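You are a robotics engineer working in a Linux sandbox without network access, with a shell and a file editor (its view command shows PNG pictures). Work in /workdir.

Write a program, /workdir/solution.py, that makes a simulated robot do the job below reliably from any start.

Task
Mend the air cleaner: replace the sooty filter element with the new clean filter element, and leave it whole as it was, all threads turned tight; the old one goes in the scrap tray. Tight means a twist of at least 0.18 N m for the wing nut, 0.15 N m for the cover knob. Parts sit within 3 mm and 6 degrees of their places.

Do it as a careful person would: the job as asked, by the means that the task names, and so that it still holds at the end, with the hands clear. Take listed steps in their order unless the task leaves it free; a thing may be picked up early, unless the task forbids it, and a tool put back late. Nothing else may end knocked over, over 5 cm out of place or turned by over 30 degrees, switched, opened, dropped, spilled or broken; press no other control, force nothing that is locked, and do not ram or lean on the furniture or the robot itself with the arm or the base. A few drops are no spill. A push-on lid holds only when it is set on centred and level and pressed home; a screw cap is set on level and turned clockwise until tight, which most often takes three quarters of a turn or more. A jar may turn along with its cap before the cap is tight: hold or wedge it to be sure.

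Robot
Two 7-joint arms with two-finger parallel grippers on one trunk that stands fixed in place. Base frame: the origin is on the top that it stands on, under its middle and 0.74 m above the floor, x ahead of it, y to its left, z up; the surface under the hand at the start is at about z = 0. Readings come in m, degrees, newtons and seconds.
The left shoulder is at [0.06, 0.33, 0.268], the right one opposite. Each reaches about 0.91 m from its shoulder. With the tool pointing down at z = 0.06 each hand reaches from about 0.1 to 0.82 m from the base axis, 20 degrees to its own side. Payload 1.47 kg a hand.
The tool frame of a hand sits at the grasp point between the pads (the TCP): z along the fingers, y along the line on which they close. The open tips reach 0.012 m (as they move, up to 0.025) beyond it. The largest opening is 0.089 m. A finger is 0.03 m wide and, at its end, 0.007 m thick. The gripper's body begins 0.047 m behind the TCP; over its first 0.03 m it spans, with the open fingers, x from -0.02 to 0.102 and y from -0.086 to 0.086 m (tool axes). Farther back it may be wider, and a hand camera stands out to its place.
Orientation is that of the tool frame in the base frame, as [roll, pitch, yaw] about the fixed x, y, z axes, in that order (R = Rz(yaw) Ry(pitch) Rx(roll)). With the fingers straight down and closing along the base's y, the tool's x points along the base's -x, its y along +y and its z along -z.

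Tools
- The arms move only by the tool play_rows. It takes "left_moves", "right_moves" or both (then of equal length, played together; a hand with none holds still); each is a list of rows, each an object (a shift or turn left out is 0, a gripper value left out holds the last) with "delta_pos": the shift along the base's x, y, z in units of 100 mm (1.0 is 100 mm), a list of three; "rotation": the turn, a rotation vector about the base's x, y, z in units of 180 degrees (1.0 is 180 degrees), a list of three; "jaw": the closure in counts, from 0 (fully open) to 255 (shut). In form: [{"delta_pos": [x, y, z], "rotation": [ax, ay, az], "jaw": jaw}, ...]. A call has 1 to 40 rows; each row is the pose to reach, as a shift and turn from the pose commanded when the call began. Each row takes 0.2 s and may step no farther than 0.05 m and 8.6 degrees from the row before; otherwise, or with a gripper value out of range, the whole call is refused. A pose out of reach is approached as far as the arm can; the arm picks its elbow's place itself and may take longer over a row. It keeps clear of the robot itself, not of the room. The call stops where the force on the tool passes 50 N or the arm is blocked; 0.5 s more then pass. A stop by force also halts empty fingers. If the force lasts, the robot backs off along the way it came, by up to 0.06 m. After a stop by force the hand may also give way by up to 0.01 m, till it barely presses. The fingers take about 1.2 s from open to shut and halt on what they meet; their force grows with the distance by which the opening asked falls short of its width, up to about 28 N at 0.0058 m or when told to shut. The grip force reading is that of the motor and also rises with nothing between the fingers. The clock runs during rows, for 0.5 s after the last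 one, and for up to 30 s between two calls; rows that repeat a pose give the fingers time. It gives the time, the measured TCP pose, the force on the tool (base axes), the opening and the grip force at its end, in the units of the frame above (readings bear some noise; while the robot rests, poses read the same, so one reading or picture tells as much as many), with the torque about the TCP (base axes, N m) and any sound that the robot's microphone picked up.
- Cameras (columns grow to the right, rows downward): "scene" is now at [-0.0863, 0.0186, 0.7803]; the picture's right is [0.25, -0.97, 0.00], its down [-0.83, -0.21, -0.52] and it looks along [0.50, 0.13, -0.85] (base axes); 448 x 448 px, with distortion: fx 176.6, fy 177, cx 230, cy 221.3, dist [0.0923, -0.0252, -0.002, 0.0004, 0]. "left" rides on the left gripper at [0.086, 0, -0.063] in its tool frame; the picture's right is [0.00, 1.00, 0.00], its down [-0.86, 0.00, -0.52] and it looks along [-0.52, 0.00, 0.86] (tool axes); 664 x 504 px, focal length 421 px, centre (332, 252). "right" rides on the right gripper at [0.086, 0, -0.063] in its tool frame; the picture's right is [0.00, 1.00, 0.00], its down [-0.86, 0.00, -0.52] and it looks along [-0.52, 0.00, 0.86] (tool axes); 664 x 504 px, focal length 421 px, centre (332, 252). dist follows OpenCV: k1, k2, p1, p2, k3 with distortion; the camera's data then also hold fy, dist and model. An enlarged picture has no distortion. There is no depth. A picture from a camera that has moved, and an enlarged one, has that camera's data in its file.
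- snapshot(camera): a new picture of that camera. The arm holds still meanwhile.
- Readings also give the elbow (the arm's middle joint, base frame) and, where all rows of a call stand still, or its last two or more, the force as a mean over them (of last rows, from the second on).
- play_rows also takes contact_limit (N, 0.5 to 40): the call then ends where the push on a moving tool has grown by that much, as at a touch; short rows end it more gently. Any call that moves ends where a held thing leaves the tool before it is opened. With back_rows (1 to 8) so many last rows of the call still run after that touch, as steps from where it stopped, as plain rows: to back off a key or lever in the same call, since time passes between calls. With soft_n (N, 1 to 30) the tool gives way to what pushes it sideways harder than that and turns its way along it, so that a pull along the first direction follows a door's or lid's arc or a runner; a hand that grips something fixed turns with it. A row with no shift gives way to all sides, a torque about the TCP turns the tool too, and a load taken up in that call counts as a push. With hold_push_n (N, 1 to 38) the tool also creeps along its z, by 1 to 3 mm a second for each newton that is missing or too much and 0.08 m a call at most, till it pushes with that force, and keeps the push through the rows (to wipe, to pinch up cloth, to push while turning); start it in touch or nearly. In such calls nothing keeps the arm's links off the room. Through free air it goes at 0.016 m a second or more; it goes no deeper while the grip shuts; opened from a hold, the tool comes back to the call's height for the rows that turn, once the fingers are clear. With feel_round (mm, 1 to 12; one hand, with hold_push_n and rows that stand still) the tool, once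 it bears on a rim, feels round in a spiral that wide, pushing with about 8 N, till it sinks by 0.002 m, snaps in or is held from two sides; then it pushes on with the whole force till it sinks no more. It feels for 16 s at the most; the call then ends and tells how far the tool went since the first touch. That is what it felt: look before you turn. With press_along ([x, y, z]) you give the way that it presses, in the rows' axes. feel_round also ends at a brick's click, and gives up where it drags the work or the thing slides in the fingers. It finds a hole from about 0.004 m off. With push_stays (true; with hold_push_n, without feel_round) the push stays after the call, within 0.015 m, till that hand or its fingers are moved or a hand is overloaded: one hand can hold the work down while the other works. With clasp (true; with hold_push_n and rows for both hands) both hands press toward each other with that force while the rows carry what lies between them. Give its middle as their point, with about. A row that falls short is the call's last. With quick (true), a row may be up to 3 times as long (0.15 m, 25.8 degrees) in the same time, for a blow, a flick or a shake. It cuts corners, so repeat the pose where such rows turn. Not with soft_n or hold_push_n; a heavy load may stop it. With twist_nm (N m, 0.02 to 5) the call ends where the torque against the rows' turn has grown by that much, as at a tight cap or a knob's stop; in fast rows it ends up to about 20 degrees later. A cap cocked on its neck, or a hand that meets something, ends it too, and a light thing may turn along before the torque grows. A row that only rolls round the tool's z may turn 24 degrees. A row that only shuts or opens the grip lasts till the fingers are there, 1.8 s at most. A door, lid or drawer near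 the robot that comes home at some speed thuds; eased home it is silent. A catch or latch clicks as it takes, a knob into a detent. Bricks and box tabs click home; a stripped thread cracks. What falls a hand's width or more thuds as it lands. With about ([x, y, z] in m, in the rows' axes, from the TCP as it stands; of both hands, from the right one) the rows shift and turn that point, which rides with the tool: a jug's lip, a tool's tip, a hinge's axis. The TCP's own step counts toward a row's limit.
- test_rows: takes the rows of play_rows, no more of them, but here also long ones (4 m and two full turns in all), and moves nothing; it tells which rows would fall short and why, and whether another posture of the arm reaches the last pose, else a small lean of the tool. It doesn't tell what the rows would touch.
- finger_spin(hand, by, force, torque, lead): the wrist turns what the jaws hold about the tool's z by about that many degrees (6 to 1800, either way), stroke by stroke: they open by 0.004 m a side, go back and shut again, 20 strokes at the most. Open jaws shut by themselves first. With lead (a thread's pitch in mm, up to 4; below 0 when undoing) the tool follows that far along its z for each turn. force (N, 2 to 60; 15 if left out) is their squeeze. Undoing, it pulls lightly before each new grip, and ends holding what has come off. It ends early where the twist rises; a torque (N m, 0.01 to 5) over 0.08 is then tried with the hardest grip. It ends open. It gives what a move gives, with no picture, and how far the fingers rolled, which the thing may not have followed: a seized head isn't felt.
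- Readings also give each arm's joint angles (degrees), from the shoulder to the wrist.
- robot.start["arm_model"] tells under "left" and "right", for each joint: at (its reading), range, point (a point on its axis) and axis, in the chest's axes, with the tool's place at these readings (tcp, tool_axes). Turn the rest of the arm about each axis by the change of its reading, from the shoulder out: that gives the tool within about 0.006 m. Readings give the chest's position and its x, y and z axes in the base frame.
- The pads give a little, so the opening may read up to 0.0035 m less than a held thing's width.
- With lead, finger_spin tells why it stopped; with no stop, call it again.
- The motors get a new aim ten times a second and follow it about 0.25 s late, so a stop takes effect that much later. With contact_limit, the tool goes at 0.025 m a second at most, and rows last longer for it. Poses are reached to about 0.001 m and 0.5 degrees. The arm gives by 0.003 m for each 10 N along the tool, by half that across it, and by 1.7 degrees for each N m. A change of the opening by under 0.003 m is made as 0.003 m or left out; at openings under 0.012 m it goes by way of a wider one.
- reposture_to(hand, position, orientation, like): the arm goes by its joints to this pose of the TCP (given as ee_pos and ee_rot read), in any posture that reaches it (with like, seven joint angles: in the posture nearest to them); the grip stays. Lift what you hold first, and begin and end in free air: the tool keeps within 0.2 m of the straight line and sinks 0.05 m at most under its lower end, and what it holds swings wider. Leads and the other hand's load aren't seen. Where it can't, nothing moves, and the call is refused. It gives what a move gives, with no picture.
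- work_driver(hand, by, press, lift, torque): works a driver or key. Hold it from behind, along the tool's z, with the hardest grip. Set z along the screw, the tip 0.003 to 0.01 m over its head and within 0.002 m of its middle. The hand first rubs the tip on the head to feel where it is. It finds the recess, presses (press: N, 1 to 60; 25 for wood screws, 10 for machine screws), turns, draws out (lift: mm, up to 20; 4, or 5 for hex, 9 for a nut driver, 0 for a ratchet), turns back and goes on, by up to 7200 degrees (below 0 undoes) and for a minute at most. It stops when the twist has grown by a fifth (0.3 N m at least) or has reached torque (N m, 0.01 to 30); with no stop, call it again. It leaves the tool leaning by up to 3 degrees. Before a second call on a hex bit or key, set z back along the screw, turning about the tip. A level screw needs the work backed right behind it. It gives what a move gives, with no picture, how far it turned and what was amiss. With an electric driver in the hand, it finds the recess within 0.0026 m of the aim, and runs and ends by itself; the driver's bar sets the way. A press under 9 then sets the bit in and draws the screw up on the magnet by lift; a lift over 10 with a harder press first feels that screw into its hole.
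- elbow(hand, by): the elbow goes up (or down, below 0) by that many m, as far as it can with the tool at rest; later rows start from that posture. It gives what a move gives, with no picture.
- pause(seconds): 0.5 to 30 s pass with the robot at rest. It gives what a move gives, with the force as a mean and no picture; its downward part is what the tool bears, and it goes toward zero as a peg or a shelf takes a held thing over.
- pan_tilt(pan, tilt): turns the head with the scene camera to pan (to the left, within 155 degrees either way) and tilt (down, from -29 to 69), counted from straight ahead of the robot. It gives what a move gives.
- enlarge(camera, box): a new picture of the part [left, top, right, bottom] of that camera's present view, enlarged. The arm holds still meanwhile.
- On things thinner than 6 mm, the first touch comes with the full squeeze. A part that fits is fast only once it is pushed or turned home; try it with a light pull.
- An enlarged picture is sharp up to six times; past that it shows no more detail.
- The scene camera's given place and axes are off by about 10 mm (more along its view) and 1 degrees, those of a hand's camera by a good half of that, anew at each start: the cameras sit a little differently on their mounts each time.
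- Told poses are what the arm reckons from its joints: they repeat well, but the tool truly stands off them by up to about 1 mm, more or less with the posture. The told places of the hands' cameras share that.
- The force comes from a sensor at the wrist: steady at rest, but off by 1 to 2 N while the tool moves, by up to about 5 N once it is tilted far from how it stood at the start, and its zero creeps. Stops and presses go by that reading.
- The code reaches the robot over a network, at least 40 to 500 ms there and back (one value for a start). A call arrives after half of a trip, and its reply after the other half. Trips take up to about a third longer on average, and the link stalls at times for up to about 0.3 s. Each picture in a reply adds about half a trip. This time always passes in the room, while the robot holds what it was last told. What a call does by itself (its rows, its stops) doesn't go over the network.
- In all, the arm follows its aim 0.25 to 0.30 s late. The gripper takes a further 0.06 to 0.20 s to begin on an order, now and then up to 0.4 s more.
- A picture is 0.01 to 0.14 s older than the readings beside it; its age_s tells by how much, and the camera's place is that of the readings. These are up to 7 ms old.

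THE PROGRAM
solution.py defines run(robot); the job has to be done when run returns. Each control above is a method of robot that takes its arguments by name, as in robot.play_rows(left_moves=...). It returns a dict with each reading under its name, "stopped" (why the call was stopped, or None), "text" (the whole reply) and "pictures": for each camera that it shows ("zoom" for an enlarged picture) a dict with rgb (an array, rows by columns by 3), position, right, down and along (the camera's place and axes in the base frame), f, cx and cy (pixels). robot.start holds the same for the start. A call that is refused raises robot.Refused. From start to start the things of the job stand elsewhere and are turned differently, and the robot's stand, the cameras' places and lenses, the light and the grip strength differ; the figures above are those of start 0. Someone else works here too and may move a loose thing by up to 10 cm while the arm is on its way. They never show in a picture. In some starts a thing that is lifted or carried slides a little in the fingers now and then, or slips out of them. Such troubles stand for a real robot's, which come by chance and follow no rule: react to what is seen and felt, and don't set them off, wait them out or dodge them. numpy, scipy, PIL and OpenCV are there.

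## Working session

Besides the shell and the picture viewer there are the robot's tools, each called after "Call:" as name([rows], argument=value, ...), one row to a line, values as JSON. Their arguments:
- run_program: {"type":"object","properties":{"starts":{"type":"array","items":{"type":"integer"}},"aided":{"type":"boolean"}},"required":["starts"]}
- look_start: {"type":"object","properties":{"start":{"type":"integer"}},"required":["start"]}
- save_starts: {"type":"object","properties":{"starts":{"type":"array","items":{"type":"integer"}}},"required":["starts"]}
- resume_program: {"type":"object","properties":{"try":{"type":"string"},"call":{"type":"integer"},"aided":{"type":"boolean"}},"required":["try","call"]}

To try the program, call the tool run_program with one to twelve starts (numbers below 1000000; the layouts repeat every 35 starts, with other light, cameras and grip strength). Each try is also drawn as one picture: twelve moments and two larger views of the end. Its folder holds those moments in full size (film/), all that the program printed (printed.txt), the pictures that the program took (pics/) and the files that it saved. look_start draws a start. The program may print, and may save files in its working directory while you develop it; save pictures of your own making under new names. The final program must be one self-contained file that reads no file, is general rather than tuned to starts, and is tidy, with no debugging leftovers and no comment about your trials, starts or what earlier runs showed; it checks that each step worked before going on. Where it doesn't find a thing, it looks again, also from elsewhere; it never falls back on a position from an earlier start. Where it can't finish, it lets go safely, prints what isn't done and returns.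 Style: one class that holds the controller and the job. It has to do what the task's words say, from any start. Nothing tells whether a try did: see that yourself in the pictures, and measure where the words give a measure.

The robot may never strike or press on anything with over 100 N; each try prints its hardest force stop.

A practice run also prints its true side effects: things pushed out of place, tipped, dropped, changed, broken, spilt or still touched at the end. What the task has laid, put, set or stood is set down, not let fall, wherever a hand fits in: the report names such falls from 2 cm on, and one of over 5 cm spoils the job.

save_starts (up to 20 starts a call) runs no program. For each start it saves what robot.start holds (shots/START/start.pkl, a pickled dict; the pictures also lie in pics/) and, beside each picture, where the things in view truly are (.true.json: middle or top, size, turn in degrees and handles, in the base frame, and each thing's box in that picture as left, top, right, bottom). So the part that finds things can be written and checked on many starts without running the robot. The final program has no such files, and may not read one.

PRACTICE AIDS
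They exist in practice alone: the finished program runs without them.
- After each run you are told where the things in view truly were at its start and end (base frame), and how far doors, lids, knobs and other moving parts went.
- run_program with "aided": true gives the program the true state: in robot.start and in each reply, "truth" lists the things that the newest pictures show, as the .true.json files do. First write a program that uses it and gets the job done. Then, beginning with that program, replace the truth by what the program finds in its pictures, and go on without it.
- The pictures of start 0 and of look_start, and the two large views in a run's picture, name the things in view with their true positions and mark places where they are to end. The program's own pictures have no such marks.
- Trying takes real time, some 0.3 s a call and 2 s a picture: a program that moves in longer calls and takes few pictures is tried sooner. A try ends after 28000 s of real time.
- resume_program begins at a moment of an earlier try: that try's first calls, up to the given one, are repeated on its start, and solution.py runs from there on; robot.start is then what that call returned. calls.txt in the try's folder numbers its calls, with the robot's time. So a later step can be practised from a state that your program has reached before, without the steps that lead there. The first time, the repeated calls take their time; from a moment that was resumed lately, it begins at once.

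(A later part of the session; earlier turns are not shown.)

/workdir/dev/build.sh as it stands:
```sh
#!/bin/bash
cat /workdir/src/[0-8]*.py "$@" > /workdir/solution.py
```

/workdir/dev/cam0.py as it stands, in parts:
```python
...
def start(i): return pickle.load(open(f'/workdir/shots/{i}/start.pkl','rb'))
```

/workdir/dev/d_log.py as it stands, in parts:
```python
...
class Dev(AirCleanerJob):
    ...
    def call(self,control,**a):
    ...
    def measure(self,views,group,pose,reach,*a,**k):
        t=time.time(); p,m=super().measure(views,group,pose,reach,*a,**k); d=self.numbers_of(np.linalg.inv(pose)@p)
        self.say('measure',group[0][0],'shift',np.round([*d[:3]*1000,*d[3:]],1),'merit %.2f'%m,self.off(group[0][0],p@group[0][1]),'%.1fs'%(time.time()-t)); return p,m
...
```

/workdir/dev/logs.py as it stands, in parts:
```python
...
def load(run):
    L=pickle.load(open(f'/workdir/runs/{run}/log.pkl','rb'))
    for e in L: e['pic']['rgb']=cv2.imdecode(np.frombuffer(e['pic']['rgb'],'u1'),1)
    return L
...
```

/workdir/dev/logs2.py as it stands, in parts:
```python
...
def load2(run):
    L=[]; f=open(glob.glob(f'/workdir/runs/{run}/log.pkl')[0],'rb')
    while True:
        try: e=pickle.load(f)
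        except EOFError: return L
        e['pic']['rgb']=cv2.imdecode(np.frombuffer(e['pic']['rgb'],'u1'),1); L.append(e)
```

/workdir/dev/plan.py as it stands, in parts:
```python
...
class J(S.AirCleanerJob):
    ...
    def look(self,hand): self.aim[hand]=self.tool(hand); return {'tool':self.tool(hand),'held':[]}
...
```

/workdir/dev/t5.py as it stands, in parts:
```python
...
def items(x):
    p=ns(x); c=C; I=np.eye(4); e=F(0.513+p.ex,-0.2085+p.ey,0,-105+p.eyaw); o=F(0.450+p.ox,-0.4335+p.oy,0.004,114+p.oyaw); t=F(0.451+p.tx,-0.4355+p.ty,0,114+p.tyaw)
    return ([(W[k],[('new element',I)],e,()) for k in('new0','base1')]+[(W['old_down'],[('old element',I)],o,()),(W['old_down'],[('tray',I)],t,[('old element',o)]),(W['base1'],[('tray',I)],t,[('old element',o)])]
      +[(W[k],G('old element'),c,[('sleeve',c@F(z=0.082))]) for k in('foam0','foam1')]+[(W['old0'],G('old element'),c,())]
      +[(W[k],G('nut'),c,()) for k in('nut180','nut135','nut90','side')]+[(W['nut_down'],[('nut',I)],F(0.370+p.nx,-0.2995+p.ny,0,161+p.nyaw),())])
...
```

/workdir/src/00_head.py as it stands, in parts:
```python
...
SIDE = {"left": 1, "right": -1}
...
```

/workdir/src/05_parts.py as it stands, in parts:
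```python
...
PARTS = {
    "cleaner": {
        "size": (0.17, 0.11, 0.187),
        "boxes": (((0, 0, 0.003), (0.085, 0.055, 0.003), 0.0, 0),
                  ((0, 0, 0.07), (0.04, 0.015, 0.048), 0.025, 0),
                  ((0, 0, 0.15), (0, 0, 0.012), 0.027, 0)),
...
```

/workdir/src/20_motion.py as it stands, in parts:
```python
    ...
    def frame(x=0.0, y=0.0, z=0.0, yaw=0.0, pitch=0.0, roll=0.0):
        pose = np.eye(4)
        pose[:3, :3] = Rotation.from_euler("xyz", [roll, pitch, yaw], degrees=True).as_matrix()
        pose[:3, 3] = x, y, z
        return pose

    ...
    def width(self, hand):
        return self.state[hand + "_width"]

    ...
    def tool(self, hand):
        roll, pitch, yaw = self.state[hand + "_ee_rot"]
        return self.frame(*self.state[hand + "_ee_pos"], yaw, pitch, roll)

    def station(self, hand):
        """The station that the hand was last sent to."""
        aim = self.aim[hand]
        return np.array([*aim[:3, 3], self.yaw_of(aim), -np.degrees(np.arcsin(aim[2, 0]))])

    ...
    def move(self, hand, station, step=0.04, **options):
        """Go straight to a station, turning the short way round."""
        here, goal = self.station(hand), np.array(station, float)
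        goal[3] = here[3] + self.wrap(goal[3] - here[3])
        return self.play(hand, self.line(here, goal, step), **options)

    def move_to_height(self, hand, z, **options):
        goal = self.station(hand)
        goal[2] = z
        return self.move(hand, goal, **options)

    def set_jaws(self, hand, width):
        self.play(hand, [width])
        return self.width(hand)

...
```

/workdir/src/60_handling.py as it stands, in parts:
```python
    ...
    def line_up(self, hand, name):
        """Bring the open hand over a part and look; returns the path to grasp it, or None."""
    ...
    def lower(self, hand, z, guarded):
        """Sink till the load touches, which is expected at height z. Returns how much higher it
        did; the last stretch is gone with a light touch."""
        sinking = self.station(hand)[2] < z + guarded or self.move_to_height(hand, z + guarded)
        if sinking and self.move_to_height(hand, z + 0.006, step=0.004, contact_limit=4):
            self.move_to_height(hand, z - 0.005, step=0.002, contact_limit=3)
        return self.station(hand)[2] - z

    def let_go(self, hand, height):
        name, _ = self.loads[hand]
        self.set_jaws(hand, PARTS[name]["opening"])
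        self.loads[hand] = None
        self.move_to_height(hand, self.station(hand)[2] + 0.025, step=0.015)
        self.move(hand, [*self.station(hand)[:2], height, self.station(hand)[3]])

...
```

```bash
cd /workdir; sed -n 60,140p runs/012_start7/solution.py; grep -n -i "w 0.05\|sleeve\|width" runs/012_start7/out.txt | head -40 | cut -c1-220; echo; sed -n 60,140p runs/013_start7/solution.py; head -60 runs/013_start7/out.txt | cut -c1-220
```

```text
        rows=[{'delta_pos':[0,0,dz*10*i/n],'rotation':[0,0,deg/180*i/n]} for i in range(1,n+1)]
        return s.up(s.r.play_rows(**{h+'_moves':rows},**k),v,h)
    def F(s,h):
        return np.array(s.up(s.r.pause(seconds=0.5),False)[h+'_mean force'])
def J(w): return int(round(255*(1-w/0.0888)))
import sys
def run(robot):
    sys.stdout=open('out.txt','w',buffering=1)
    b=B(robot); h='right'
    S=[0.4,-0.12]
    N=[0.37,-0.30]; P=[0.5,0.0]
    b.go(h,N+[0.225],Rdown(180),v=0)
    b.go(h,N+[0.036],Rdown(180),v=0)
    b.rel(h,[0,0,-0.02],step=0.002,contact_limit=3)
    b.jaw(h,J(0.03),v=0); b.rel(h,[0,0,0.05],v=0); b.snap(h,'nut_down')
    b.go(h,N+[0.225],Rdown(180),v=0)
    b.go(h,S+[0.21],Rdown(90),jaw=J(0.04),v=0); b.snap(h,'plate0')
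    b.go(h,S+[0.156],Rdown(90))
    b.jaw(h,255); b.snap(h,'plategrip')
    b.rel(h,[0,0,0.01],step=0.005)
    b.rel(h,[0,0,0.06],step=0.02); b.snap(h,'plateup')
    b.go(h,P+[0.225],Rdown(90),v=0)
    b.go(h,P+[0.036],Rdown(90),v=0)
    b.rel(h,[0,0,-0.02],step=0.002,contact_limit=3)
    b.jaw(h,J(0.04),v=0); b.rel(h,[0,0,0.05],v=0); b.snap(h,'plate_down')
    b.go(h,P+[0.225],Rdown(90),v=0)
    b.go(h,S+[0.20],Rdown(150),jaw=J(0.075),v=0); b.snap(h,'foam0'); b.zoom(h,[180,60,500,303],'foamzoom')
    b.go(h,S+[0.20],Rdown(90),v=0); b.snap(h,'foam1')
    b.go(h,S+[0.125],Rdown(90))
    b.snap(h,'foam2')
    b.pt()
    print('CHECKPOINT')
    for w in (0.060,0.056,0.053):
        b.jaw(h,J(w))
    b.snap(h,'foam3')
    for i in range(4): b.rel(h,[0,0,0.005],step=0.005)
    b.snap(h,'foam4')
    b.pt()
1:    time: 414.6 | ee_pos: [0.3697, -0.2997, 0.0283] | ee_rot: [-179.9, -0.1, -179.9] | wrist_force: [0.2, 1.0, 0.3] | ft_torque: [-0.16, 0.06, 0.01] | width: 0.0148 | grip_force: 27.9 | joint angles: [87.1, -95.1, -88.
2:    time: 422.5 | ee_pos: [0.3993, -0.1198, 0.156] | ee_rot: [-179.9, 0.2, 89.9] | wrist_force: [0.8, 0.9, 0.3] | ft_torque: [-0.14, 0.11, 0.0] | width: 0.04 | grip_force: 0.1 | joint angles: [119.5, -51.0, -76.4, 133.
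3:    time: 423.9 | ee_pos: [0.4002, -0.1198, 0.1561] | ee_rot: [180.0, 0.1, 89.9] | wrist_force: [2.6, 1.0, -0.2] | mean force: [1.9, 1.09, 0.08] | ft_torque: [-0.16, 0.0, 0.0] | width: 0.024 | grip_force: 27.7 | joint 
4:    time: 425.2 | ee_pos: [0.4002, -0.1198, 0.1658] | ee_rot: [180.0, 0.1, 90.0] | wrist_force: [1.6, 1.6, -0.9] | ft_torque: [-0.22, 0.02, 0.0] | width: 0.024 | grip_force: 27.8 | joint angles: [118.9, -50.8, -75.0, 1
5:    time: 426.4 | ee_pos: [0.3988, -0.1196, 0.2265] | ee_rot: [-179.9, 0.1, 90.0] | wrist_force: [0.4, 1.4, -0.4] | ft_torque: [-0.21, 0.05, -0.01] | width: 0.024 | grip_force: 27.6 | joint angles: [117.4, -50.3, -66.9
6:    time: 431.1 | ee_pos: [0.5006, -0.0005, 0.0302] | ee_rot: [179.9, 0.1, 90.0] | wrist_force: [0.4, 1.3, 0.0] | ft_torque: [-0.17, 0.04, 0.0] | width: 0.024 | grip_force: 28.0 | joint angles: [162.4, -59.3, -112.8, 1
7:    time: 440.8 | ee_pos: [0.4001, -0.1197, 0.128] | ee_rot: [179.8, -0.2, 90.0] | wrist_force: [-0.5, -2.6, 7.2] | ft_torque: [0.01, 0.03, -0.03] | width: 0.0748 | grip_force: 0.1 | joint angles: [120.0, -48.0, -81.2,
9:  T foam sleeve [0.4, -0.12, 0.103] [0.104, 0.056, 0.041] 90.0 0 [0.082, 0.123] {}
18:    time: 442.1 | ee_pos: [0.4001, -0.1195, 0.128] | ee_rot: [179.8, -0.5, 90.0] | wrist_force: [-0.3, -1.0, 7.0] | mean force: [-0.14, -0.86, 6.81] | ft_torque: [-0.06, 0.02, 0.0] | width: 0.06 | grip_force: 0.1 | jo
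19:    time: 443.4 | ee_pos: [0.4, -0.1195, 0.128] | ee_rot: [180.0, -0.5, 90.0] | wrist_force: [-0.2, -0.7, 6.7] | mean force: [-0.18, -0.73, 6.85] | ft_torque: [-0.12, 0.0, -0.01] | width: 0.056 | grip_force: 0.4 | joi
20:    time: 444.2 | ee_pos: [0.4002, -0.1195, 0.128] | ee_rot: [179.8, -0.4, 90.0] | wrist_force: [-0.3, -1.5, 7.5] | mean force: [0.37, -0.72, 6.77] | ft_torque: [-0.03, -0.05, 0.0] | width: 0.056 | grip_force: 10.0 | 
21:    time: 445.3 | ee_pos: [0.4001, -0.1193, 0.1299] | ee_rot: [180.0, -0.3, 90.0] | wrist_force: [0.8, 1.2, 0.0] | ft_torque: [-0.18, 0.1, -0.01] | width: 0.056 | grip_force: 9.5 | joint angles: [119.9, -48.0, -80.9, 
22:    time: 446.3 | ee_pos: [0.4002, -0.1195, 0.1357] | ee_rot: [180.0, -0.3, 90.0] | wrist_force: [0.4, 1.1, 0.2] | ft_torque: [-0.17, 0.05, -0.01] | width: 0.056 | grip_force: 10.1 | joint angles: [119.4, -48.0, -79.9
23:    time: 447.3 | ee_pos: [0.4, -0.1194, 0.1401] | ee_rot: [180.0, -0.3, 90.0] | wrist_force: [0.7, 1.1, -0.1] | ft_torque: [-0.17, 0.09, -0.01] | width: 0.056 | grip_force: 9.7 | joint angles: [119.0, -47.9, -79.1, 1
24:    time: 448.3 | ee_pos: [0.3999, -0.1193, 0.1451] | ee_rot: [-180.0, -0.4, 90.0] | wrist_force: [0.6, 0.9, 0.0] | ft_torque: [-0.13, 0.08, -0.01] | width: 0.056 | grip_force: 10.1 | joint angles: [118.7, -47.9, -78.
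26:  T foam sleeve [0.399, -0.12, 0.12] [0.104, 0.056, 0.041] 90.0 0 [0.099, 0.14] {}

        rows=[{'delta_pos':[0,0,dz*10*i/n],'rotation':[0,0,deg/180*i/n]} for i in range(1,n+1)]
        return s.up(s.r.play_rows(**{h+'_moves':rows},**k),v,h)
    def F(s,h):
        return np.array(s.up(s.r.pause(seconds=0.5),False)[h+'_mean force'])
def J(w): return int(round(255*(1-w/0.0888)))
import sys
def run(robot):
    sys.stdout=open('out.txt','w',buffering=1)
    b=B(robot); h='right'
    S=[0.4,-0.12]
    N=[0.37,-0.30]; P=[0.5,0.0]; F=[0.52,0.13]; T=[0.45,-0.435]; E=[0.512,-0.208]
    b.rel(h,[0,0,0.09],step=0.02,v=0); b.snap(h,'foamup')
    b.go(h,F+[0.235],Rdown(90),v=0)
    b.go(h,F+[0.056],Rdown(90),v=0)
    b.rel(h,[0,0,-0.02],step=0.002,contact_limit=3)
    b.jaw(h,J(0.075),v=0); b.rel(h,[0,0,0.06],v=0); b.snap(h,'foam_down')
    b.go(h,F+[0.225],Rdown(90),v=0)
    b.go(h,S+[0.21],Rdown(90),jaw=J(0.06),v=0); b.snap(h,'old0')
    b.go(h,S+[0.134],Rdown(90))
    b.jaw(h,255); b.snap(h,'oldgrip')
    b.rel(h,[0,0,0.01],step=0.005)
    b.rel(h,[0,0,0.1],step=0.02); b.snap(h,'oldup')
    b.go(h,T+[0.24],Rdown(114),v=0)
    b.go(h,T+[0.068],Rdown(114),v=0)
    b.rel(h,[0,0,-0.02],step=0.002,contact_limit=3)
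    b.jaw(h,J(0.06),v=0); b.rel(h,[0,0,0.06],v=0); b.snap(h,'old_down')
    b.go(h,T+[0.225],Rdown(90),v=0)
    b.go(h,S+[0.21],Rdown(150),jaw=0,v=0); b.snap(h,'base0'); b.zoom(h,[180,60,500,303],'basezoom')
    b.go(h,S+[0.21],Rdown(90),v=0); b.snap(h,'base1')
    b.go(h,E+[0.21],Rdown(75),jaw=J(0.06),v=0)
    b.go(h,E+[0.11],Rdown(75),v=0); b.snap(h,'new0')
    b.go(h,E+[0.056],Rdown(75))
    b.jaw(h,255); b.snap(h,'newgrip')
    b.go(h,E+[0.245],Rdown(75),v=0)
    b.go(h,S+[0.245],Rdown(90),v=0); b.snap(h,'newover')
    b.go(h,S+[0.15],Rdown(90))
    b.rel(h,[0,0,-0.02],step=0.002,contact_limit=4)
    b.snap(h,'newin')
    b.jaw(h,J(0.06),v=0); b.go(h,S+[0.21],Rdown(90),v=0); b.snap(h,'newplaced')
    b.pt()
    b.go(h,F+[0.21],Rdown(90),jaw=J(0.075),v=0)
    b.go(h,F+[0.05],Rdown(90),v=0)
    b.jaw(h,255)
    b.go(h,F+[0.235],Rdown(90),v=0)
    b.go(h,S+[0.235],Rdown(90),v=0)
    b.go(h,S+[0.183],Rdown(90)); b.snap(h,'foamover')
    print('CHECK',b.st['time'])
    b.rel(h,[0,0,-0.052],step=0.004,contact_limit=4)
    b.snap(h,'foamin')
    b.jaw(h,J(0.075),v=0); b.go(h,S+[0.21],Rdown(90),v=0); b.snap(h,'foamplaced')
    b.go(h,P+[0.21],Rdown(90),jaw=J(0.04),v=0)
    b.go(h,P+[0.03],Rdown(90),v=0)
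    b.jaw(h,255)
    b.go(h,P+[0.22],Rdown(90),v=0)
    b.go(h,S+[0.22],Rdown(90),v=0)
    b.go(h,S+[0.21],Rdown(90)); b.snap(h,'plateover')
    print('CHECK',b.st['time'])
    b.rel(h,[0,0,-0.06],step=0.004,contact_limit=4)
    b.snap(h,'platein')
    b.jaw(h,J(0.04),v=0); b.go(h,S+[0.21],Rdown(90),v=0); b.snap(h,'plateplaced')
    b.go(h,N+[0.21],Rdown(161),jaw=J(0.034),v=0)
    b.go(h,N+[0.028],Rdown(161),v=0)
    b.jaw(h,255)
    b.go(h,N+[0.22],Rdown(161),v=0)
    b.go(h,S+[0.22],Rdown(180),v=0)
    b.go(h,S+[0.208],Rdown(180)); b.snap(h,'nutover')
    b.pt()
    time: 456.9 | ee_pos: [0.5205, 0.1298, 0.0456] | ee_rot: [179.8, 0.1, 90.0] | wrist_force: [0.8, 1.3, 0.5] | ft_torque: [-0.16, 0.07, 0.0] | width: 0.056 | grip_force: 10.0 | joint angles: [68.7, 53.3, -35.1, 76.9, 3
    time: 463.6 | ee_pos: [0.4009, -0.1205, 0.134] | ee_rot: [-179.8, 0.3, 90.0] | wrist_force: [0.4, 0.9, -0.1] | ft_torque: [-0.13, 0.05, 0.0] | width: 0.0596 | grip_force: 0.0 | joint angles: [85.1, -8.6, -53.0, 139.2
    time: 465.0 | ee_pos: [0.401, -0.1205, 0.1341] | ee_rot: [-179.9, 0.3, 90.0] | wrist_force: [0.5, 0.5, 0.1] | mean force: [0.56, 0.8, 0.07] | ft_torque: [-0.12, 0.07, 0.0] | width: 0.04 | grip_force: 27.8 | joint ang
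    time: 466.3 | ee_pos: [0.4005, -0.1208, 0.1443] | ee_rot: [-179.9, 0.3, 90.0] | wrist_force: [0.6, 1.0, -1.1] | ft_torque: [-0.14, 0.08, -0.01] | width: 0.04 | grip_force: 27.7 | joint angles: [84.3, -10.4, -52.0, 13
    time: 467.9 | ee_pos: [0.4004, -0.1205, 0.2444] | ee_rot: [-179.7, 0.3, 89.9] | wrist_force: [0.4, 1.3, -0.7] | ft_torque: [-0.19, 0.05, 0.0] | width: 0.04 | grip_force: 27.0 | joint angles: [82.5, -20.1, -45.7, 127.
    time: 474.0 | ee_pos: [0.45, -0.4349, 0.0601] | ee_rot: [-179.9, 0.1, 114.3] | wrist_force: [0.6, 0.7, 0.5] | ft_torque: [-0.18, 0.07, 0.0] | width: 0.04 | grip_force: 27.9 | joint angles: [82.3, -43.0, -97.0, 137.7,
    time: 486.2 | ee_pos: [0.5124, -0.2079, 0.0559] | ee_rot: [180.0, -0.1, 74.9] | wrist_force: [1.1, 1.1, 0.2] | ft_torque: [-0.17, 0.14, 0.01] | width: 0.06 | grip_force: 0.2 | joint angles: [68.5, 26.8, -54.1, 126.9,
    time: 487.6 | ee_pos: [0.5122, -0.2076, 0.0555] | ee_rot: [179.9, 0.0, 75.0] | wrist_force: [0.9, 1.0, 0.5] | mean force: [0.67, 0.92, 0.26] | ft_torque: [-0.13, 0.16, 0.0] | width: 0.04 | grip_force: 27.9 | joint an
    time: 492.2 | ee_pos: [0.4007, -0.1205, 0.1506] | ee_rot: [180.0, -0.1, 90.1] | wrist_force: [0.5, 1.3, -0.7] | ft_torque: [-0.2, 0.05, 0.01] | width: 0.04 | grip_force: 27.5 | joint angles: [92.2, -14.1, -59.4, 138.
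    time: 494.9 | ee_pos: [0.4005, -0.1196, 0.1336] | ee_rot: [-180.0, -0.1, 90.2] | wrist_force: [0.7, 1.9, 0.2] | ft_torque: [-0.21, 0.08, 0.01] | width: 0.04 | grip_force: 28.0 | joint angles: [93.5, -11.0, -61.3, 139
  T clean filter element [0.399, -0.12, 0.102] [0.1, 0.052, 0.048] -90.0 0 [0.078, 0.126] {}
  T foam sleeve [0.52, 0.129, 0.021] [0.104, 0.056, 0.041] 90.0 0 [0.0, 0.041] {}
  T filter plate [0.499, 0.0, 0.007] [0.1, 0.052, 0.013] 89.0 0 [0.0, 0.013] {}
  T filter cover [0.36, 0.06, 0.045] [0.12, 0.072, 0.089] 90.0 0 [0.0, 0.089] {}
  T cover knob [0.42, -0.28, 0.009] [0.034, 0.031, 0.018] 116.0 0 [0.0, 0.018] {}
  T sooty filter element [0.449, -0.433, 0.028] [0.1, 0.052, 0.048] 114.0 0 [0.004, 0.052] {}
  T air cleaner leaflet [0.202, -0.032, 0.133] [0.42, 0.193, 0.265] 78.0 0 [0.0, 0.265] {}
  T scrap tray [0.45, -0.435, 0.013] [0.16, 0.12, 0.026] 114.0 0 [0.0, 0.026] {}
  T wing nut [0.369, -0.299, 0.01] [0.04, 0.017, 0.02] 161.0 0 [0.0, 0.02] {}
    time: 503.1 | ee_pos: [0.5199, 0.1308, 0.0528] | ee_rot: [179.8, 0.0, 90.2] | wrist_force: [-0.8, -0.6, 5.2] | mean force: [0.34, 0.73, 2.24] | ft_torque: [-0.14, 0.18, 0.01] | width: 0.0344 | grip_force: 24.8 | join
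    time: 508.0 | ee_pos: [0.4006, -0.1199, 0.1838] | ee_rot: [180.0, 0.0, 90.2] | wrist_force: [0.6, 1.0, -0.3] | ft_torque: [-0.16, 0.09, 0.01] | width: 0.0332 | grip_force: 25.5 | joint angles: [91.8, -19.1, -57.0, 13
CHECK 508.0
    time: 509.4 | ee_pos: [0.4012, -0.1196, 0.1782] | ee_rot: [179.9, 0.0, 90.3] | wrist_force: [0.8, 0.8, 0.3] | ft_torque: [-0.12, 0.1, -0.01] | width: 0.0544 | grip_force: 28.5 | joint angles: [91.9, -18.3, -57.5, 135
    time: 517.3 | ee_pos: [0.5005, 0.001, 0.0303] | ee_rot: [179.9, 0.1, 90.0] | wrist_force: [0.6, 0.8, 0.0] | mean force: [0.63, 0.92, -0.09] | ft_torque: [-0.13, 0.07, 0.0] | width: 0.024 | grip_force: 27.7 | joint an
    time: 522.0 | ee_pos: [0.4002, -0.1198, 0.2104] | ee_rot: [180.0, -0.4, 89.9] | wrist_force: [0.3, 1.0, -0.4] | ft_torque: [-0.16, 0.04, 0.0] | width: 0.024 | grip_force: 27.7 | joint angles: [92.9, -23.1, -56.2, 132
CHECK 522.0
    time: 525.8 | ee_pos: [0.4004, -0.1194, 0.1568] | ee_rot: [179.9, -0.4, 89.9] | wrist_force: [0.4, 0.9, 0.8] | ft_torque: [-0.1, -0.02, -0.01] | width: 0.024 | grip_force: 27.1 | joint angles: [96.3, -17.5, -62.8, 13
    time: 533.7 | ee_pos: [0.3698, -0.2998, 0.0283] | ee_rot: [-179.9, 0.0, 161.1] | wrist_force: [0.5, 1.0, 0.1] | mean force: [0.56, 0.88, 0.11] | ft_torque: [-0.15, 0.06, 0.0] | width: 0.016 | grip_force: 28.0 | joint
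    time: 539.3 | ee_pos: [0.4006, -0.1189, 0.2079] | ee_rot: [179.6, 0.0, -179.8] | wrist_force: [0.5, 1.3, -0.3] | ft_torque: [-0.19, 0.07, 0.0] | width: 0.016 | grip_force: 28.1 | joint angles: [112.7, -42.2, -68.6, 1
  T clean filter element [0.399, -0.12, 0.102] [0.1, 0.052, 0.048] -90.0 0 [0.078, 0.126] {}
  T foam sleeve [0.4, -0.121, 0.103] [0.104, 0.056, 0.041] 90.0 0 [0.082, 0.123] {}
  T filter plate [0.399, -0.121, 0.133] [0.1, 0.052, 0.013] 89.0 0 [0.126, 0.139] {}
  T filter cover [0.36, 0.06, 0.045] [0.12, 0.072, 0.089] 90.0 0 [0.0, 0.089] {}
  T cover knob [0.42, -0.28, 0.009] [0.034, 0.031, 0.018] 116.0 0 [0.0, 0.018] {}
  T sooty filter element [0.449, -0.433, 0.028] [0.1, 0.052, 0.048] 114.0 0 [0.004, 0.052] {}
  T air cleaner leaflet [0.202, -0.032, 0.133] [0.42, 0.193, 0.265] 78.0 0 [0.0, 0.265] {}
  T scrap tray [0.45, -0.435, 0.013] [0.16, 0.12, 0.026] 114.0 0 [0.0, 0.026] {}
  T wing nut [0.4, -0.119, 0.189] [0.04, 0.017, 0.02] -180.0 1 [0.179, 0.199] {}
```

```bash
cd /workdir; for s in 22 33; do echo == $s; n=$(grep -n "measure old element" runs/023_start$s/out.txt | tail -1 | cut -d: -f1); tail -n +$n runs/023_start$s/out.txt | grep -v "w 0.07[456]\|look\|approach" | tail -n +40| cut -c1-200 ; done; tail -5 runs/023_start27/out.txt
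```

```text
== 22
[324 631]    play l 2  [ 0.3997  0.1799  0.2925 90.    ] w 0.0624 0.1 F [ 0.3  0.5 -0.5] Tz -0.01 q [ -9 -24  28 127  11  75 104] 
[325 634]    play l 10  [ 0.5404  0.5001  0.2918 45.    ] w 0.0624 0.0 F [ 0.6  0.9 -0.6] Tz -0.01 q [-21   6   2  99   0  75  26] 
[326 636]    play l 5  [ 0.5402  0.4999  0.1293 44.7   ] w 0.0624 0.1 F [0.  0.2 0.5] Tz 0.01 q [-20  14   1 116   0  50  26] 
[329 638] measure sleeve shift [-0.1 -0.4  0.4 -0.   0.   0. ] merit 0.95 err [-0.3 -0.4  0.4 -0.1]  0.4s
[333 646]    play l 1  [ 0.5414  0.4998  0.0498 45.2   ] w 0.05 13.9 F [-0.2 -0.4  3.3] Tz -0.02 q [-20  23   0 119   0  38  26] 
[339 652] measure sleeve shift [ 0.3 -0.3  0.2  0.1  0.   0. ] merit 0.95 err [ 0.2 -0.4  0.2 -0. ]  0.4s
[343 660]    play l 1  [ 0.5411  0.5006  0.0505 44.7   ] w 0.046 6.2 F [0.4 1.4 2.5] Tz -0.02 q [-22  23   2 119  -2  38  26] stopped in row 1 (left hand): the held thing left the tool; the commanded 
[349 666] measure sleeve shift [-0.   0.8  0.3  0.   0.   0. ] merit 0.96 err [-0.4  0.2  0.3 -0. ]  0.3s
[353 674]    play l 1  [ 0.5403  0.5006  0.0488 44.6   ] w 0.0544 1.0 F [ 0.1  0.1 -0.2] Tz 0.0 q [-21  23   2 119  -1  38  26] stopped in row 1 (left hand): the held thing left the tool; the commande
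[354 677]    play l 9  [ 0.5402  0.5007  0.1291 44.6   ] w 0.0527 0.0 F [ 0.5  0.1 -0.3] Tz -0.01 q [-21  14   2 116  -1  49  26] 
[355 678]    play l 2  [ 0.5402  0.5007  0.1288 44.6   ] w 0.0527 0.1 F [ 0.3  0.1 -0.3] Tz 0.0 q [-21  14   2 116  -1  49  26] 
[358 681] measure sleeve shift [-0.   3.   0.4  1.1  0.   0. ] merit 0.95 err [ 0.3 -0.1  0.4  0.7]  0.4s
[362 688]    play l 1  [ 0.5384  0.5029  0.0494 45.6   ] w 0.0536 2.4 F [ 0.1 -0.1  0.5] Tz 0.0 q [-21  23   1 119   0  38  26] 
[363 691]    play l 8  [ 0.5384  0.5035  0.1294 45.6   ] w 0.0536 2.0 F [ 0.5  0.2 -0.2] Tz -0.01 q [-21  14   1 116   0  50  26] 
[364 692]    play l 2  [ 0.5383  0.5034  0.129  45.6   ] w 0.0536 1.8 F [ 0.5  0.2 -0.2] Tz 0.0 q [-21  14   1 116   0  50  26] 
[367 694] measure sleeve shift [ 0.8 -4.7  0.3  2.4  0.   0. ] merit 0.96 err [-0.8 -0.5  0.3 -0. ]  0.3s
[371 702]    play l 1  [ 0.5426  0.5009  0.0495 47.9   ] w 0.0536 2.1 F [0.7 0.1 0.3] Tz 0.0 q [-20  23   0 119   0  38  29] stopped in row 1 (left hand): the held thing left the tool; the commanded p
[372 704]    play l 8  [ 0.5422  0.5003  0.129  47.9   ] w 0.0536 1.6 F [ 0.2  0.4 -0.6] Tz 0.0 q [-20  14   0 116   0  50  28] 
[373 706]    play l 2  [ 0.5423  0.5004  0.1287 47.9   ] w 0.0536 1.6 F [ 0.2  0.5 -0.6] Tz 0.0 q [-20  14   0 116   0  50  28] 
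[376 709] measure sleeve shift [-0.1  0.1  0.3  0.   0.   0. ] merit 0.95 err [-0.9  0.3  0.3 -0.1]  0.4s
[380 717]    play l 1  [ 0.5417  0.4999  0.0497 47.9   ] w 0.054 2.0 F [0.6 0.2 0.3] Tz -0.01 q [-19  23   0 119   0  38  28] 
[381 719]    play l 8  [ 0.5419  0.5003  0.1299 47.9   ] w 0.0536 1.7 F [ 0.4  0.  -0.5] Tz 0.0 q [-19  14   0 116   0  50  28] 
[382 720]    play l 2  [ 0.5418  0.5002  0.1295 47.9   ] w 0.0536 1.6 F [ 0.4  0.  -0.4] Tz -0.01 q [-19  14   0 116   0  50  28] 
[385 723] measure sleeve shift [0.8 0.2 0.3 0.  0.  0. ] merit 0.95 err [ 0.2  1.   0.3 -0.1]  0.3s
[389 730]    play l 1  [ 0.542   0.501   0.0492 47.9   ] w 0.0531 1.6 F [-0.1 -0.3  1.3] Tz 0.01 q [-19  23  -1 119   0  38  28] 
[390 732]    play l 8  [ 0.5422  0.501   0.1286 47.9   ] w 0.0536 1.4 F [ 0.   0.1 -0.5] Tz 0.0 q [-18  14  -1 116   0  49  28] 
[391 734]    play l 2  [ 0.5421  0.5011  0.1286 47.9   ] w 0.0531 1.8 F [ 0.1  0.1 -0.4] Tz 0.0 q [-18  14  -1 116   0  49  28] 
[394 736] measure sleeve shift [-0.3  2.4  0.3 -0.3  0.   0. ] merit 0.96 err [0.2 0.6 0.3 0.6]  0.4s
[398 744]    play l 1  [ 0.5404  0.503   0.0495 47.9   ] w 0.0504 1.5 F [-0.1 -0.1  1.4] Tz 0.0 q [-18  23  -1 119   1  39  27] 
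[404 750] measure sleeve shift [-0.2  0.3  0.2  0.   0.   0. ] merit 0.95 err [-0.1  0.7  0.2  0.6]  0.4s
[408 757]    play l 1  [ 0.5403  0.5024  0.0487 47.3   ] w 0.0536 1.7 F [ 0.6  0.1 -0.2] Tz 0.01 q [-18  23  -2 119   1  38  27] 
[409 760]    play l 8  [ 0.5395  0.5025  0.1286 47.3   ] w 0.0531 1.5 F [ 0.1  0.3 -0.1] Tz 0.0 q [-18  14  -2 116   1  50  27] 
[410 761]    play l 2  [ 0.5396  0.5024  0.1286 47.3   ] w 0.0531 1.6 F [ 0.2  0.3 -0.1] Tz 0.0 q [-18  14  -2 116   1  50  27] 
[413 764] measure sleeve shift [ 0.  -0.   0.3  0.4  0.   0. ] merit 0.95 err [-0.5  0.4  0.3  0.7]  0.4s
[417 771]    play l 1  [ 0.5398  0.5022  0.0493 47.3   ] w 0.054 1.9 F [0.5 0.1 0.1] Tz 0.01 q [-20  23   0 119   0  38  28] 
[418 773]    play l 8  [ 0.539   0.5022  0.1292 47.3   ] w 0.0531 0.1 F [ 0.1  0.5 -0.1] Tz 0.0 q [-20  14   0 116   0  50  27] 
GAVE UP the sleeve could not be moved to its place
== 33
[341 609]    play r 8  [ 0.2975  0.2707  0.1288 45.9   ] w 0.0531 1.2 F [0.  1.3 0.3] Tz 0.0 q [ 56  41  17  76 -13  64  29] 
[342 610]    play r 2  [ 0.2977  0.2706  0.1285 45.9   ] w 0.0531 1.0 F [0.2 1.3 0.3] Tz 0.0 q [ 56  41  17  76 -13  64  29] 
[345 612] measure sleeve shift [-0.2 -1.5  0.   0.2  0.   0. ] merit 0.96 err [ 1.5 -0.4  0.  -0.9]  0.4s
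[349 621]    play r 1  [ 0.2991  0.2699  0.0505 46.4   ] w 0.0477 11.5 F [-0.1  0.7  3.6] Tz -0.02 q [ 57  47  16  80 -14  55  30] 
[355 626] measure sleeve shift [ 0.5 -0.5  0.  -0.1  0.   0. ] merit 0.96 err [ 1.2 -0.4  0.  -0.9]  0.4s
[359 634]    play r 1  [ 0.2994  0.269   0.0489 45.9   ] w 0.0536 1.9 F [0.  1.1 1.2] Tz 0.0 q [ 57  47  16  80 -14  55  30] 
[360 636]    play r 8  [ 0.2985  0.2697  0.1295 45.9   ] w 0.0536 1.6 F [-0.1  1.2  0.1] Tz 0.0 q [ 56  41  17  76 -12  64  29] 
[361 637]    play r 2  [ 0.2989  0.2694  0.1288 45.9   ] w 0.0536 2.4 F [0.  1.3 0.4] Tz 0.0 q [ 56  41  17  76 -12  64  29] 
[364 640] measure sleeve shift [ 0.  -0.8  0.   0.2  0.   0. ] merit 0.96 err [ 1.2 -0.8  0.   0.1]  0.3s
[368 647]    play r 1  [ 0.299   0.2693  0.0497 45.9   ] w 0.0531 1.9 F [0.1 1.9 1.7] Tz 0.01 q [ 57  47  16  80 -14  55  30] 
[369 650]    play r 8  [ 0.2989  0.2697  0.1289 45.9   ] w 0.0531 1.3 F [0.1 1.4 0. ] Tz 0.0 q [ 57  41  17  76 -12  64  29] 
[370 651]    play r 2  [ 0.2989  0.2696  0.1286 45.9   ] w 0.0531 1.4 F [0.  1.3 0.4] Tz 0.0 q [ 57  41  17  76 -12  64  29] 
[373 653] measure sleeve shift [-0.3  0.6  0.   0.   0.   0. ] merit 0.96 err [ 1.2 -0.1  0.  -0.1]  0.4s
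[377 662]    play r 1  [ 0.2986  0.2697  0.0496 45.9   ] w 0.0536 1.0 F [0.2 1.4 0.7] Tz 0.01 q [ 57  47  16  80 -14  55  30] stopped in row 1 (right hand): the held thing left the tool; the commanded
[378 664]    play r 8  [ 0.2987  0.2694  0.1291 45.9   ] w 0.0536 1.7 F [-0.2  1.3  0.4] Tz 0.0 q [ 57  41  17  76 -12  64  29] 
[379 665]    play r 2  [ 0.2986  0.2694  0.1289 45.9   ] w 0.0536 1.6 F [0.  1.4 0.2] Tz 0.01 q [ 57  41  17  76 -12  64  29] 
[382 668] measure sleeve shift [ 0.3 -0.4  0.1 -0.   0.   0. ] merit 0.96 err [ 1.2 -0.7  0.1 -0.1]  0.4s
[386 676]    play r 1  [ 0.2993  0.2691  0.0496 45.9   ] w 0.0527 1.3 F [0.2 1.2 2. ] Tz 0.01 q [ 57  47  16  80 -14  55  30] 
[387 678]    play r 8  [ 0.2994  0.2689  0.1288 45.9   ] w 0.0527 1.3 F [-0.1  1.1  0.3] Tz 0.01 q [ 57  41  17  77 -12  64  29] 
[388 679]    play r 2  [ 0.2994  0.269   0.129  45.9   ] w 0.0527 2.1 F [0.  1.2 0.4] Tz 0.0 q [ 57  41  17  76 -12  64  29] 
[391 682] measure sleeve shift [-0.4 -0.2  0.2 -0.   0.   0. ] merit 0.96 err [ 1.3  0.4  0.2 -0.1]  0.3s
[395 689]    play r 1  [ 0.2994  0.2689  0.0497 45.9   ] w 0.0531 1.7 F [-0.1  0.8  2.3] Tz 0.0 q [ 57  47  16  80 -14  55  30] 
[396 692]    play r 8  [ 0.2994  0.2682  0.1282 45.9   ] w 0.0531 1.6 F [0.  1.  0.1] Tz 0.0 q [ 56  41  17  77 -12  64  29] 
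GAVE UP the sleeve could not be moved to its place
[310 678] approach left 2 -> None 0.3s
[310 678] approach left 2 -> None 0.2s
[310 678] approach left 2 -> None 0.2s
[310 678] approach left 2 -> None 0.2s
GAVE UP the old element could not be moved to its place
```

View /workdir/runs/023_start33/film.png

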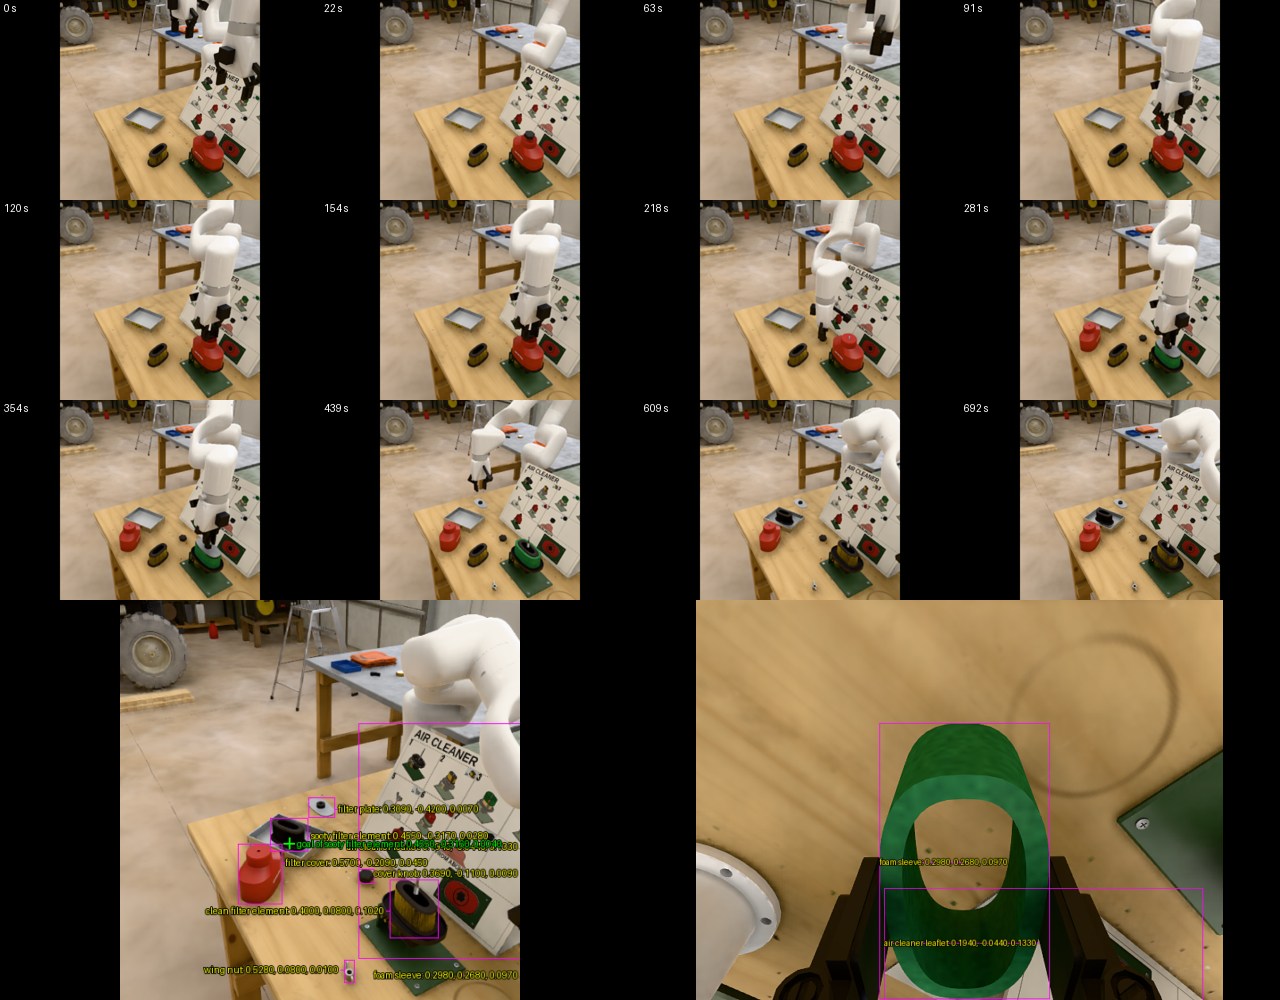

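```bash
cd /workdir; ls runs/013_start7/pics | head -40; grep -n "CHECK 508" -A2 runs/013_start7/out.txt | cut -c1-900; tail -32 runs/013_start7/calls.txt | cut -c1-200
```

```text
399_right.json
399_right.png
401_right.json
401_right.png
408_right.json
408_right.png
411_right.json
411_right.png
414_right.json
414_right.png
417_right.json
417_right.png
423_right.json
423_right.png
427_right.json
427_right.png
428_zoom.json
428_zoom.png
430_right.json
430_right.png
433_right.json
433_right.png
436_right.json
436_right.png
439_right.json
439_right.png
442_right.json
442_right.png
445_right.json
445_right.png
453_right.json
453_right.png
455_right.json
455_right.png
458_right.json
458_right.png
465_right.json
465_right.png
467_right.json
467_right.png
22:CHECK 508.0
23-    time: 509.4 | ee_pos: [0.4012, -0.1196, 0.1782] | ee_rot: [179.9, 0.0, 90.3] | wrist_force: [0.8, 0.8, 0.3] | ft_torque: [-0.12, 0.1, -0.01] | width: 0.0544 | grip_force: 28.5 | joint angles: [91.9, -18.3, -57.5, 135.4, -18.6, 56.0, -43.8] | stopped in row 3 (right hand): the force on the tool changed by as much as was asked; the commanded pose now lies on the row's line, as far along as the tool got | stopped: stopped in row 3 (right hand): the force on the tool changed by as much as was asked; the commanded pose now lies on the row's line, as far along as the tool got
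24-    time: 517.3 | ee_pos: [0.5005, 0.001, 0.0303] | ee_rot: [179.9, 0.1, 90.0] | wrist_force: [0.6, 0.8, 0.0] | mean force: [0.63, 0.92, -0.09] | ft_torque: [-0.13, 0.07, 0.0] | width: 0.024 | grip_force: 27.7 | joint angles: [76.5, 41.5, -44.4, 107.0, 38.5, 47.7, -78.0] | stopped: None
394 497.5 s snapshot
395 499.6 s play_rows
396 501.1 s play_rows
397 503.1 s play_rows
398 504.7 s play_rows
399 506.8 s play_rows
400 508.0 s play_rows
401 508.1 s snapshot
402 509.4 s play_rows
403 509.4 s snapshot
404 510.7 s play_rows
405 511.5 s play_rows
406 511.5 s snapshot
407 513.8 s play_rows
408 516.1 s play_rows
409 517.3 s play_rows
410 519.7 s play_rows
411 521.2 s play_rows
412 522.0 s play_rows
413 522.1 s snapshot
414 525.8 s play_rows
415 525.8 s snapshot
416 527.1 s play_rows
417 528.1 s play_rows
418 528.1 s snapshot
419 530.6 s play_rows
420 532.3 s play_rows
421 533.7 s play_rows
422 535.3 s play_rows
423 537.7 s play_rows
424 539.3 s play_rows
425 539.3 s snapshot
```

```bash
cd /workdir; python3 -c "
import cv2,numpy as np
I=[cv2.imread(f'runs/013_start7/pics/{n}_right.png') for n in (445,453,455,458)]
cv2.imwrite('/tmp/a.png',np.vstack([np.hstack(I[:2]),np.hstack(I[2:])]))"
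```

```text
(no output)
```

View /tmp/a.png

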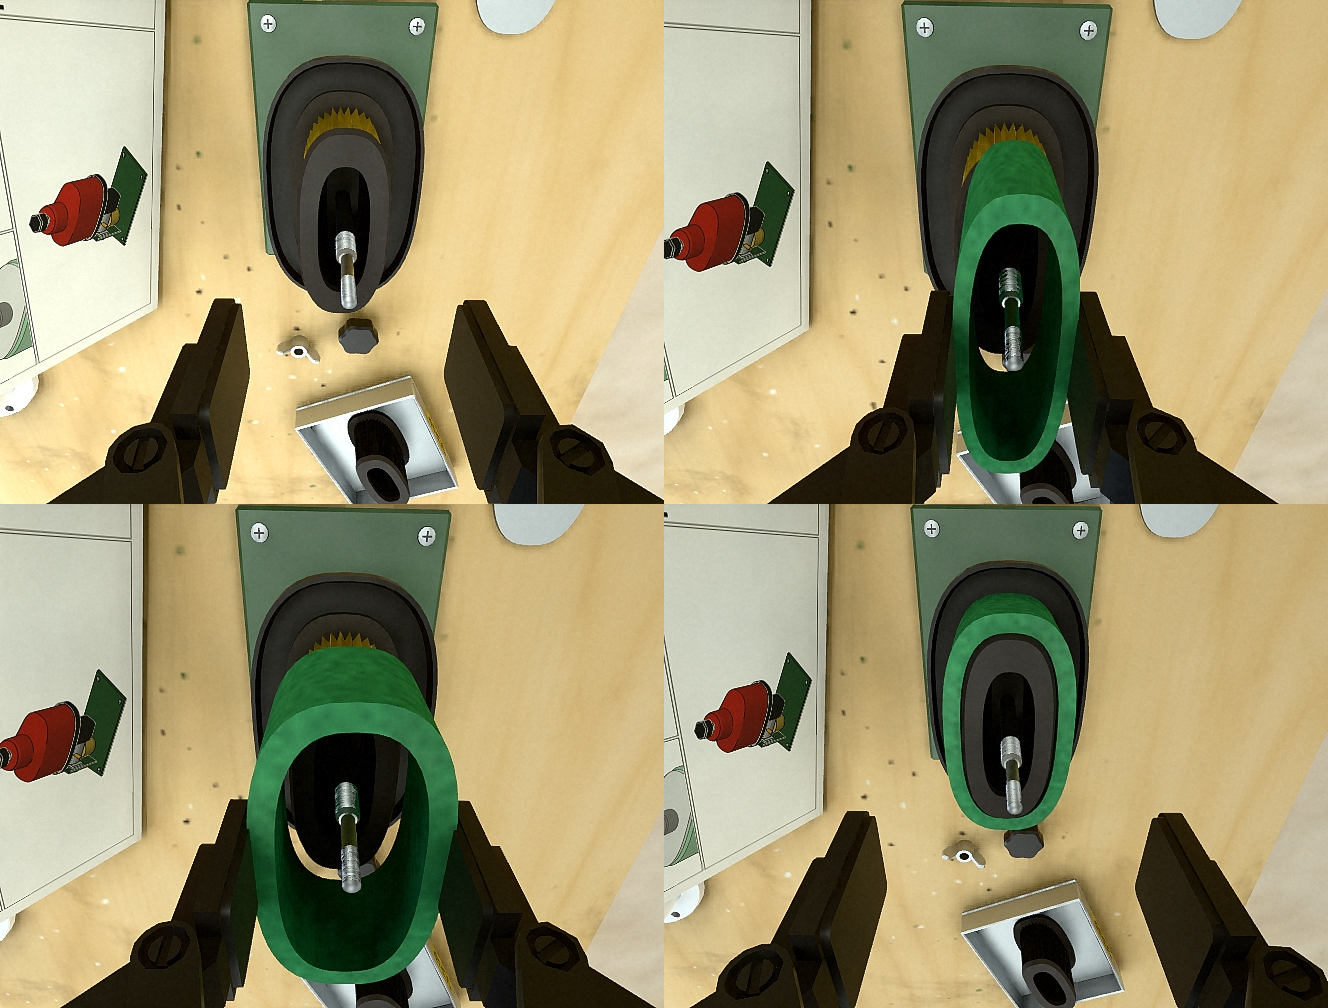

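```bash
cd /workdir; cat dev/logs2.py; sed -n 300,312p runs/023_start33/calls.txt
cat > dev/mkres.py <<'EOF'
"""mkres.py RUN LOOK -> dev/d_mem.py, prints the call to resume from"""
import sys,pickle,base64,zlib,re,glob; sys.path[:0]=['/workdir','/workdir/dev']
from logs2 import load2
run,n=sys.argv[1],int(sys.argv[2]); L=load2(run); e=L[n]; s=int(run.split('start')[1])
try: base=pickle.load(open(f'/workdir/runs/{run}/base.pkl','rb'))
except FileNotFoundError:
    st=pickle.load(open(f'/workdir/shots/{s}/start.pkl','rb')); base={k:st[k] for k in('arm_model','chest axes','chest position')}
blob=base64.b64encode(zlib.compress(pickle.dumps(dict(mem=e['mem'],base=base,n=e['n']-1)))).decode()
open('/workdir/dev/d_mem.py','w').write('''
import base64,zlib
RES=pickle.loads(zlib.decompress(base64.b64decode(%r)))
def resumed(robot):
    sys.stdout=open('out.txt','w',buffering=1)
    robot.start.update(RES['base']); j=Dev(robot); j.__dict__.update(RES['mem']); j.ncall=RES['n']; j.aim={h:j.tool(h) for h in SIDE}; return j
'''%blob)
print('resume',run,'at call',e['n']-1,'hand',e['hand'],'loads',{h:l and l[0] for h,l in e['mem']['loads'].items()},'stack',list(e['mem']['stack']),'things',list(e['mem']['things']))
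EOF
python3 dev/mkres.py 023_start33 32
cat > dev/d_x.py <<'EOF'
def run(robot):
    j=resumed(robot); h='right'; name='sleeve'
    for seq in ((0.060,0.053),(0.060,0.051),(0.060,0.049),(0.051,),(0.049,),(0.060,0.046),(0.060,0.0525)):
        print('=====',seq)
        path=j.line_up(h,name)
        j.move(h,path[0]); j.move_to_height(h,path[1,2]+0.045); j.move(h,path[1],step=0.005,contact_limit=6)
        for w in seq: j.set_jaws(h,w)
        for i in range(2): j.call('pause',seconds=0.5); print('   w',j.width(h),j.state[h+'_grip_force'])
        j.loads[h]=name,j.frame(roll=180)@j.frame(0,0,-PARTS[name]['grip'],-j.grasps[name])
        j.move_to_height(h,path[0,2],step=0.01)
        st=j.station(h); j.move(h,st+[0.1,0,0,20,0]); j.move(h,st)
        view,(name,held),flip=j.look(h),j.loads[h],j.frame(roll=180)
        j.measure([view],[(name,flip@held)],view['tool']@flip,(0.008,0.0015,0.008,3,12,0))
        j.lower(h,path[1,2],0.02); j.let_go(h,path[0,2])
EOF
dev/build.sh dev/d_log.py dev/d_mem.py dev/d_x.py
```

```text
import pickle,numpy as np,cv2,glob
def load2(run):
    L=[]; f=open(glob.glob(f'/workdir/runs/{run}/log.pkl')[0],'rb')
    while True:
        try: e=pickle.load(f)
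        except EOFError: return L
        e['pic']['rgb']=cv2.imdecode(np.frombuffer(e['pic']['rgb'],'u1'),1); L.append(e)
300 549.5 s play_rows
301 550.5 s play_rows
302 551.8 s play_rows
303 552.9 s pause
304 553.0 s snapshot
305 555.3 s play_rows
306 556.7 s play_rows
307 557.9 s play_rows
308 559.1 s pause
309 559.2 s snapshot
310 560.4 s play_rows
311 561.4 s play_rows
312 563.9 s play_rows
resume 023_start33 at call 308 hand right loads {'left': None, 'right': None} stack ['new element'] things ['cleaner', 'leaflet', 'tray', 'knob', 'cover', 'nut', 'plate', 'sleeve', 'old element']
```

Call:
resume_program(try="023_start33", call=308, aided=true)

```text
start 33: the program ran to its end; ended at 758 s after 150 calls; force stops 0; side effects: none; picture: runs/024_start33/film.png
truly, at the start (base frame, m): clean filter element middle [0.513, -0.066, 0.024], turned 20.0 degrees; filter cover middle [0.4, 0.08, 0.123], turned 90.0 degrees; cover knob middle [0.4, 0.08, 0.176], turned 90.0 degrees; scrap tray top [0.454, -0.316, 0.004], turned 117.0 degrees; air cleaner leaflet middle [0.194, -0.044, 0.133], turned 92.0 degrees
truly, at the end (base frame, m): clean filter element middle [0.4, 0.08, 0.102], turned 90.0 degrees; foam sleeve middle [0.3, 0.27, 0.021], turned 46.0 degrees; filter plate middle [0.309, -0.42, 0.007], turned 91.0 degrees; filter cover middle [0.57, -0.209, 0.045], turned 45.0 degrees; wing nut middle [0.528, 0.08, 0.01], turned -107.0 degrees; cover knob middle [0.369, -0.11, 0.009], turned -44.0 degrees; sooty filter element middle [0.455, -0.317, 0.028], turned 117.0 degrees; scrap tray top [0.455, -0.316, 0.004], turned 117.0 degrees; air cleaner leaflet middle [0.194, -0.044, 0.133], turned 92.0 degrees
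```

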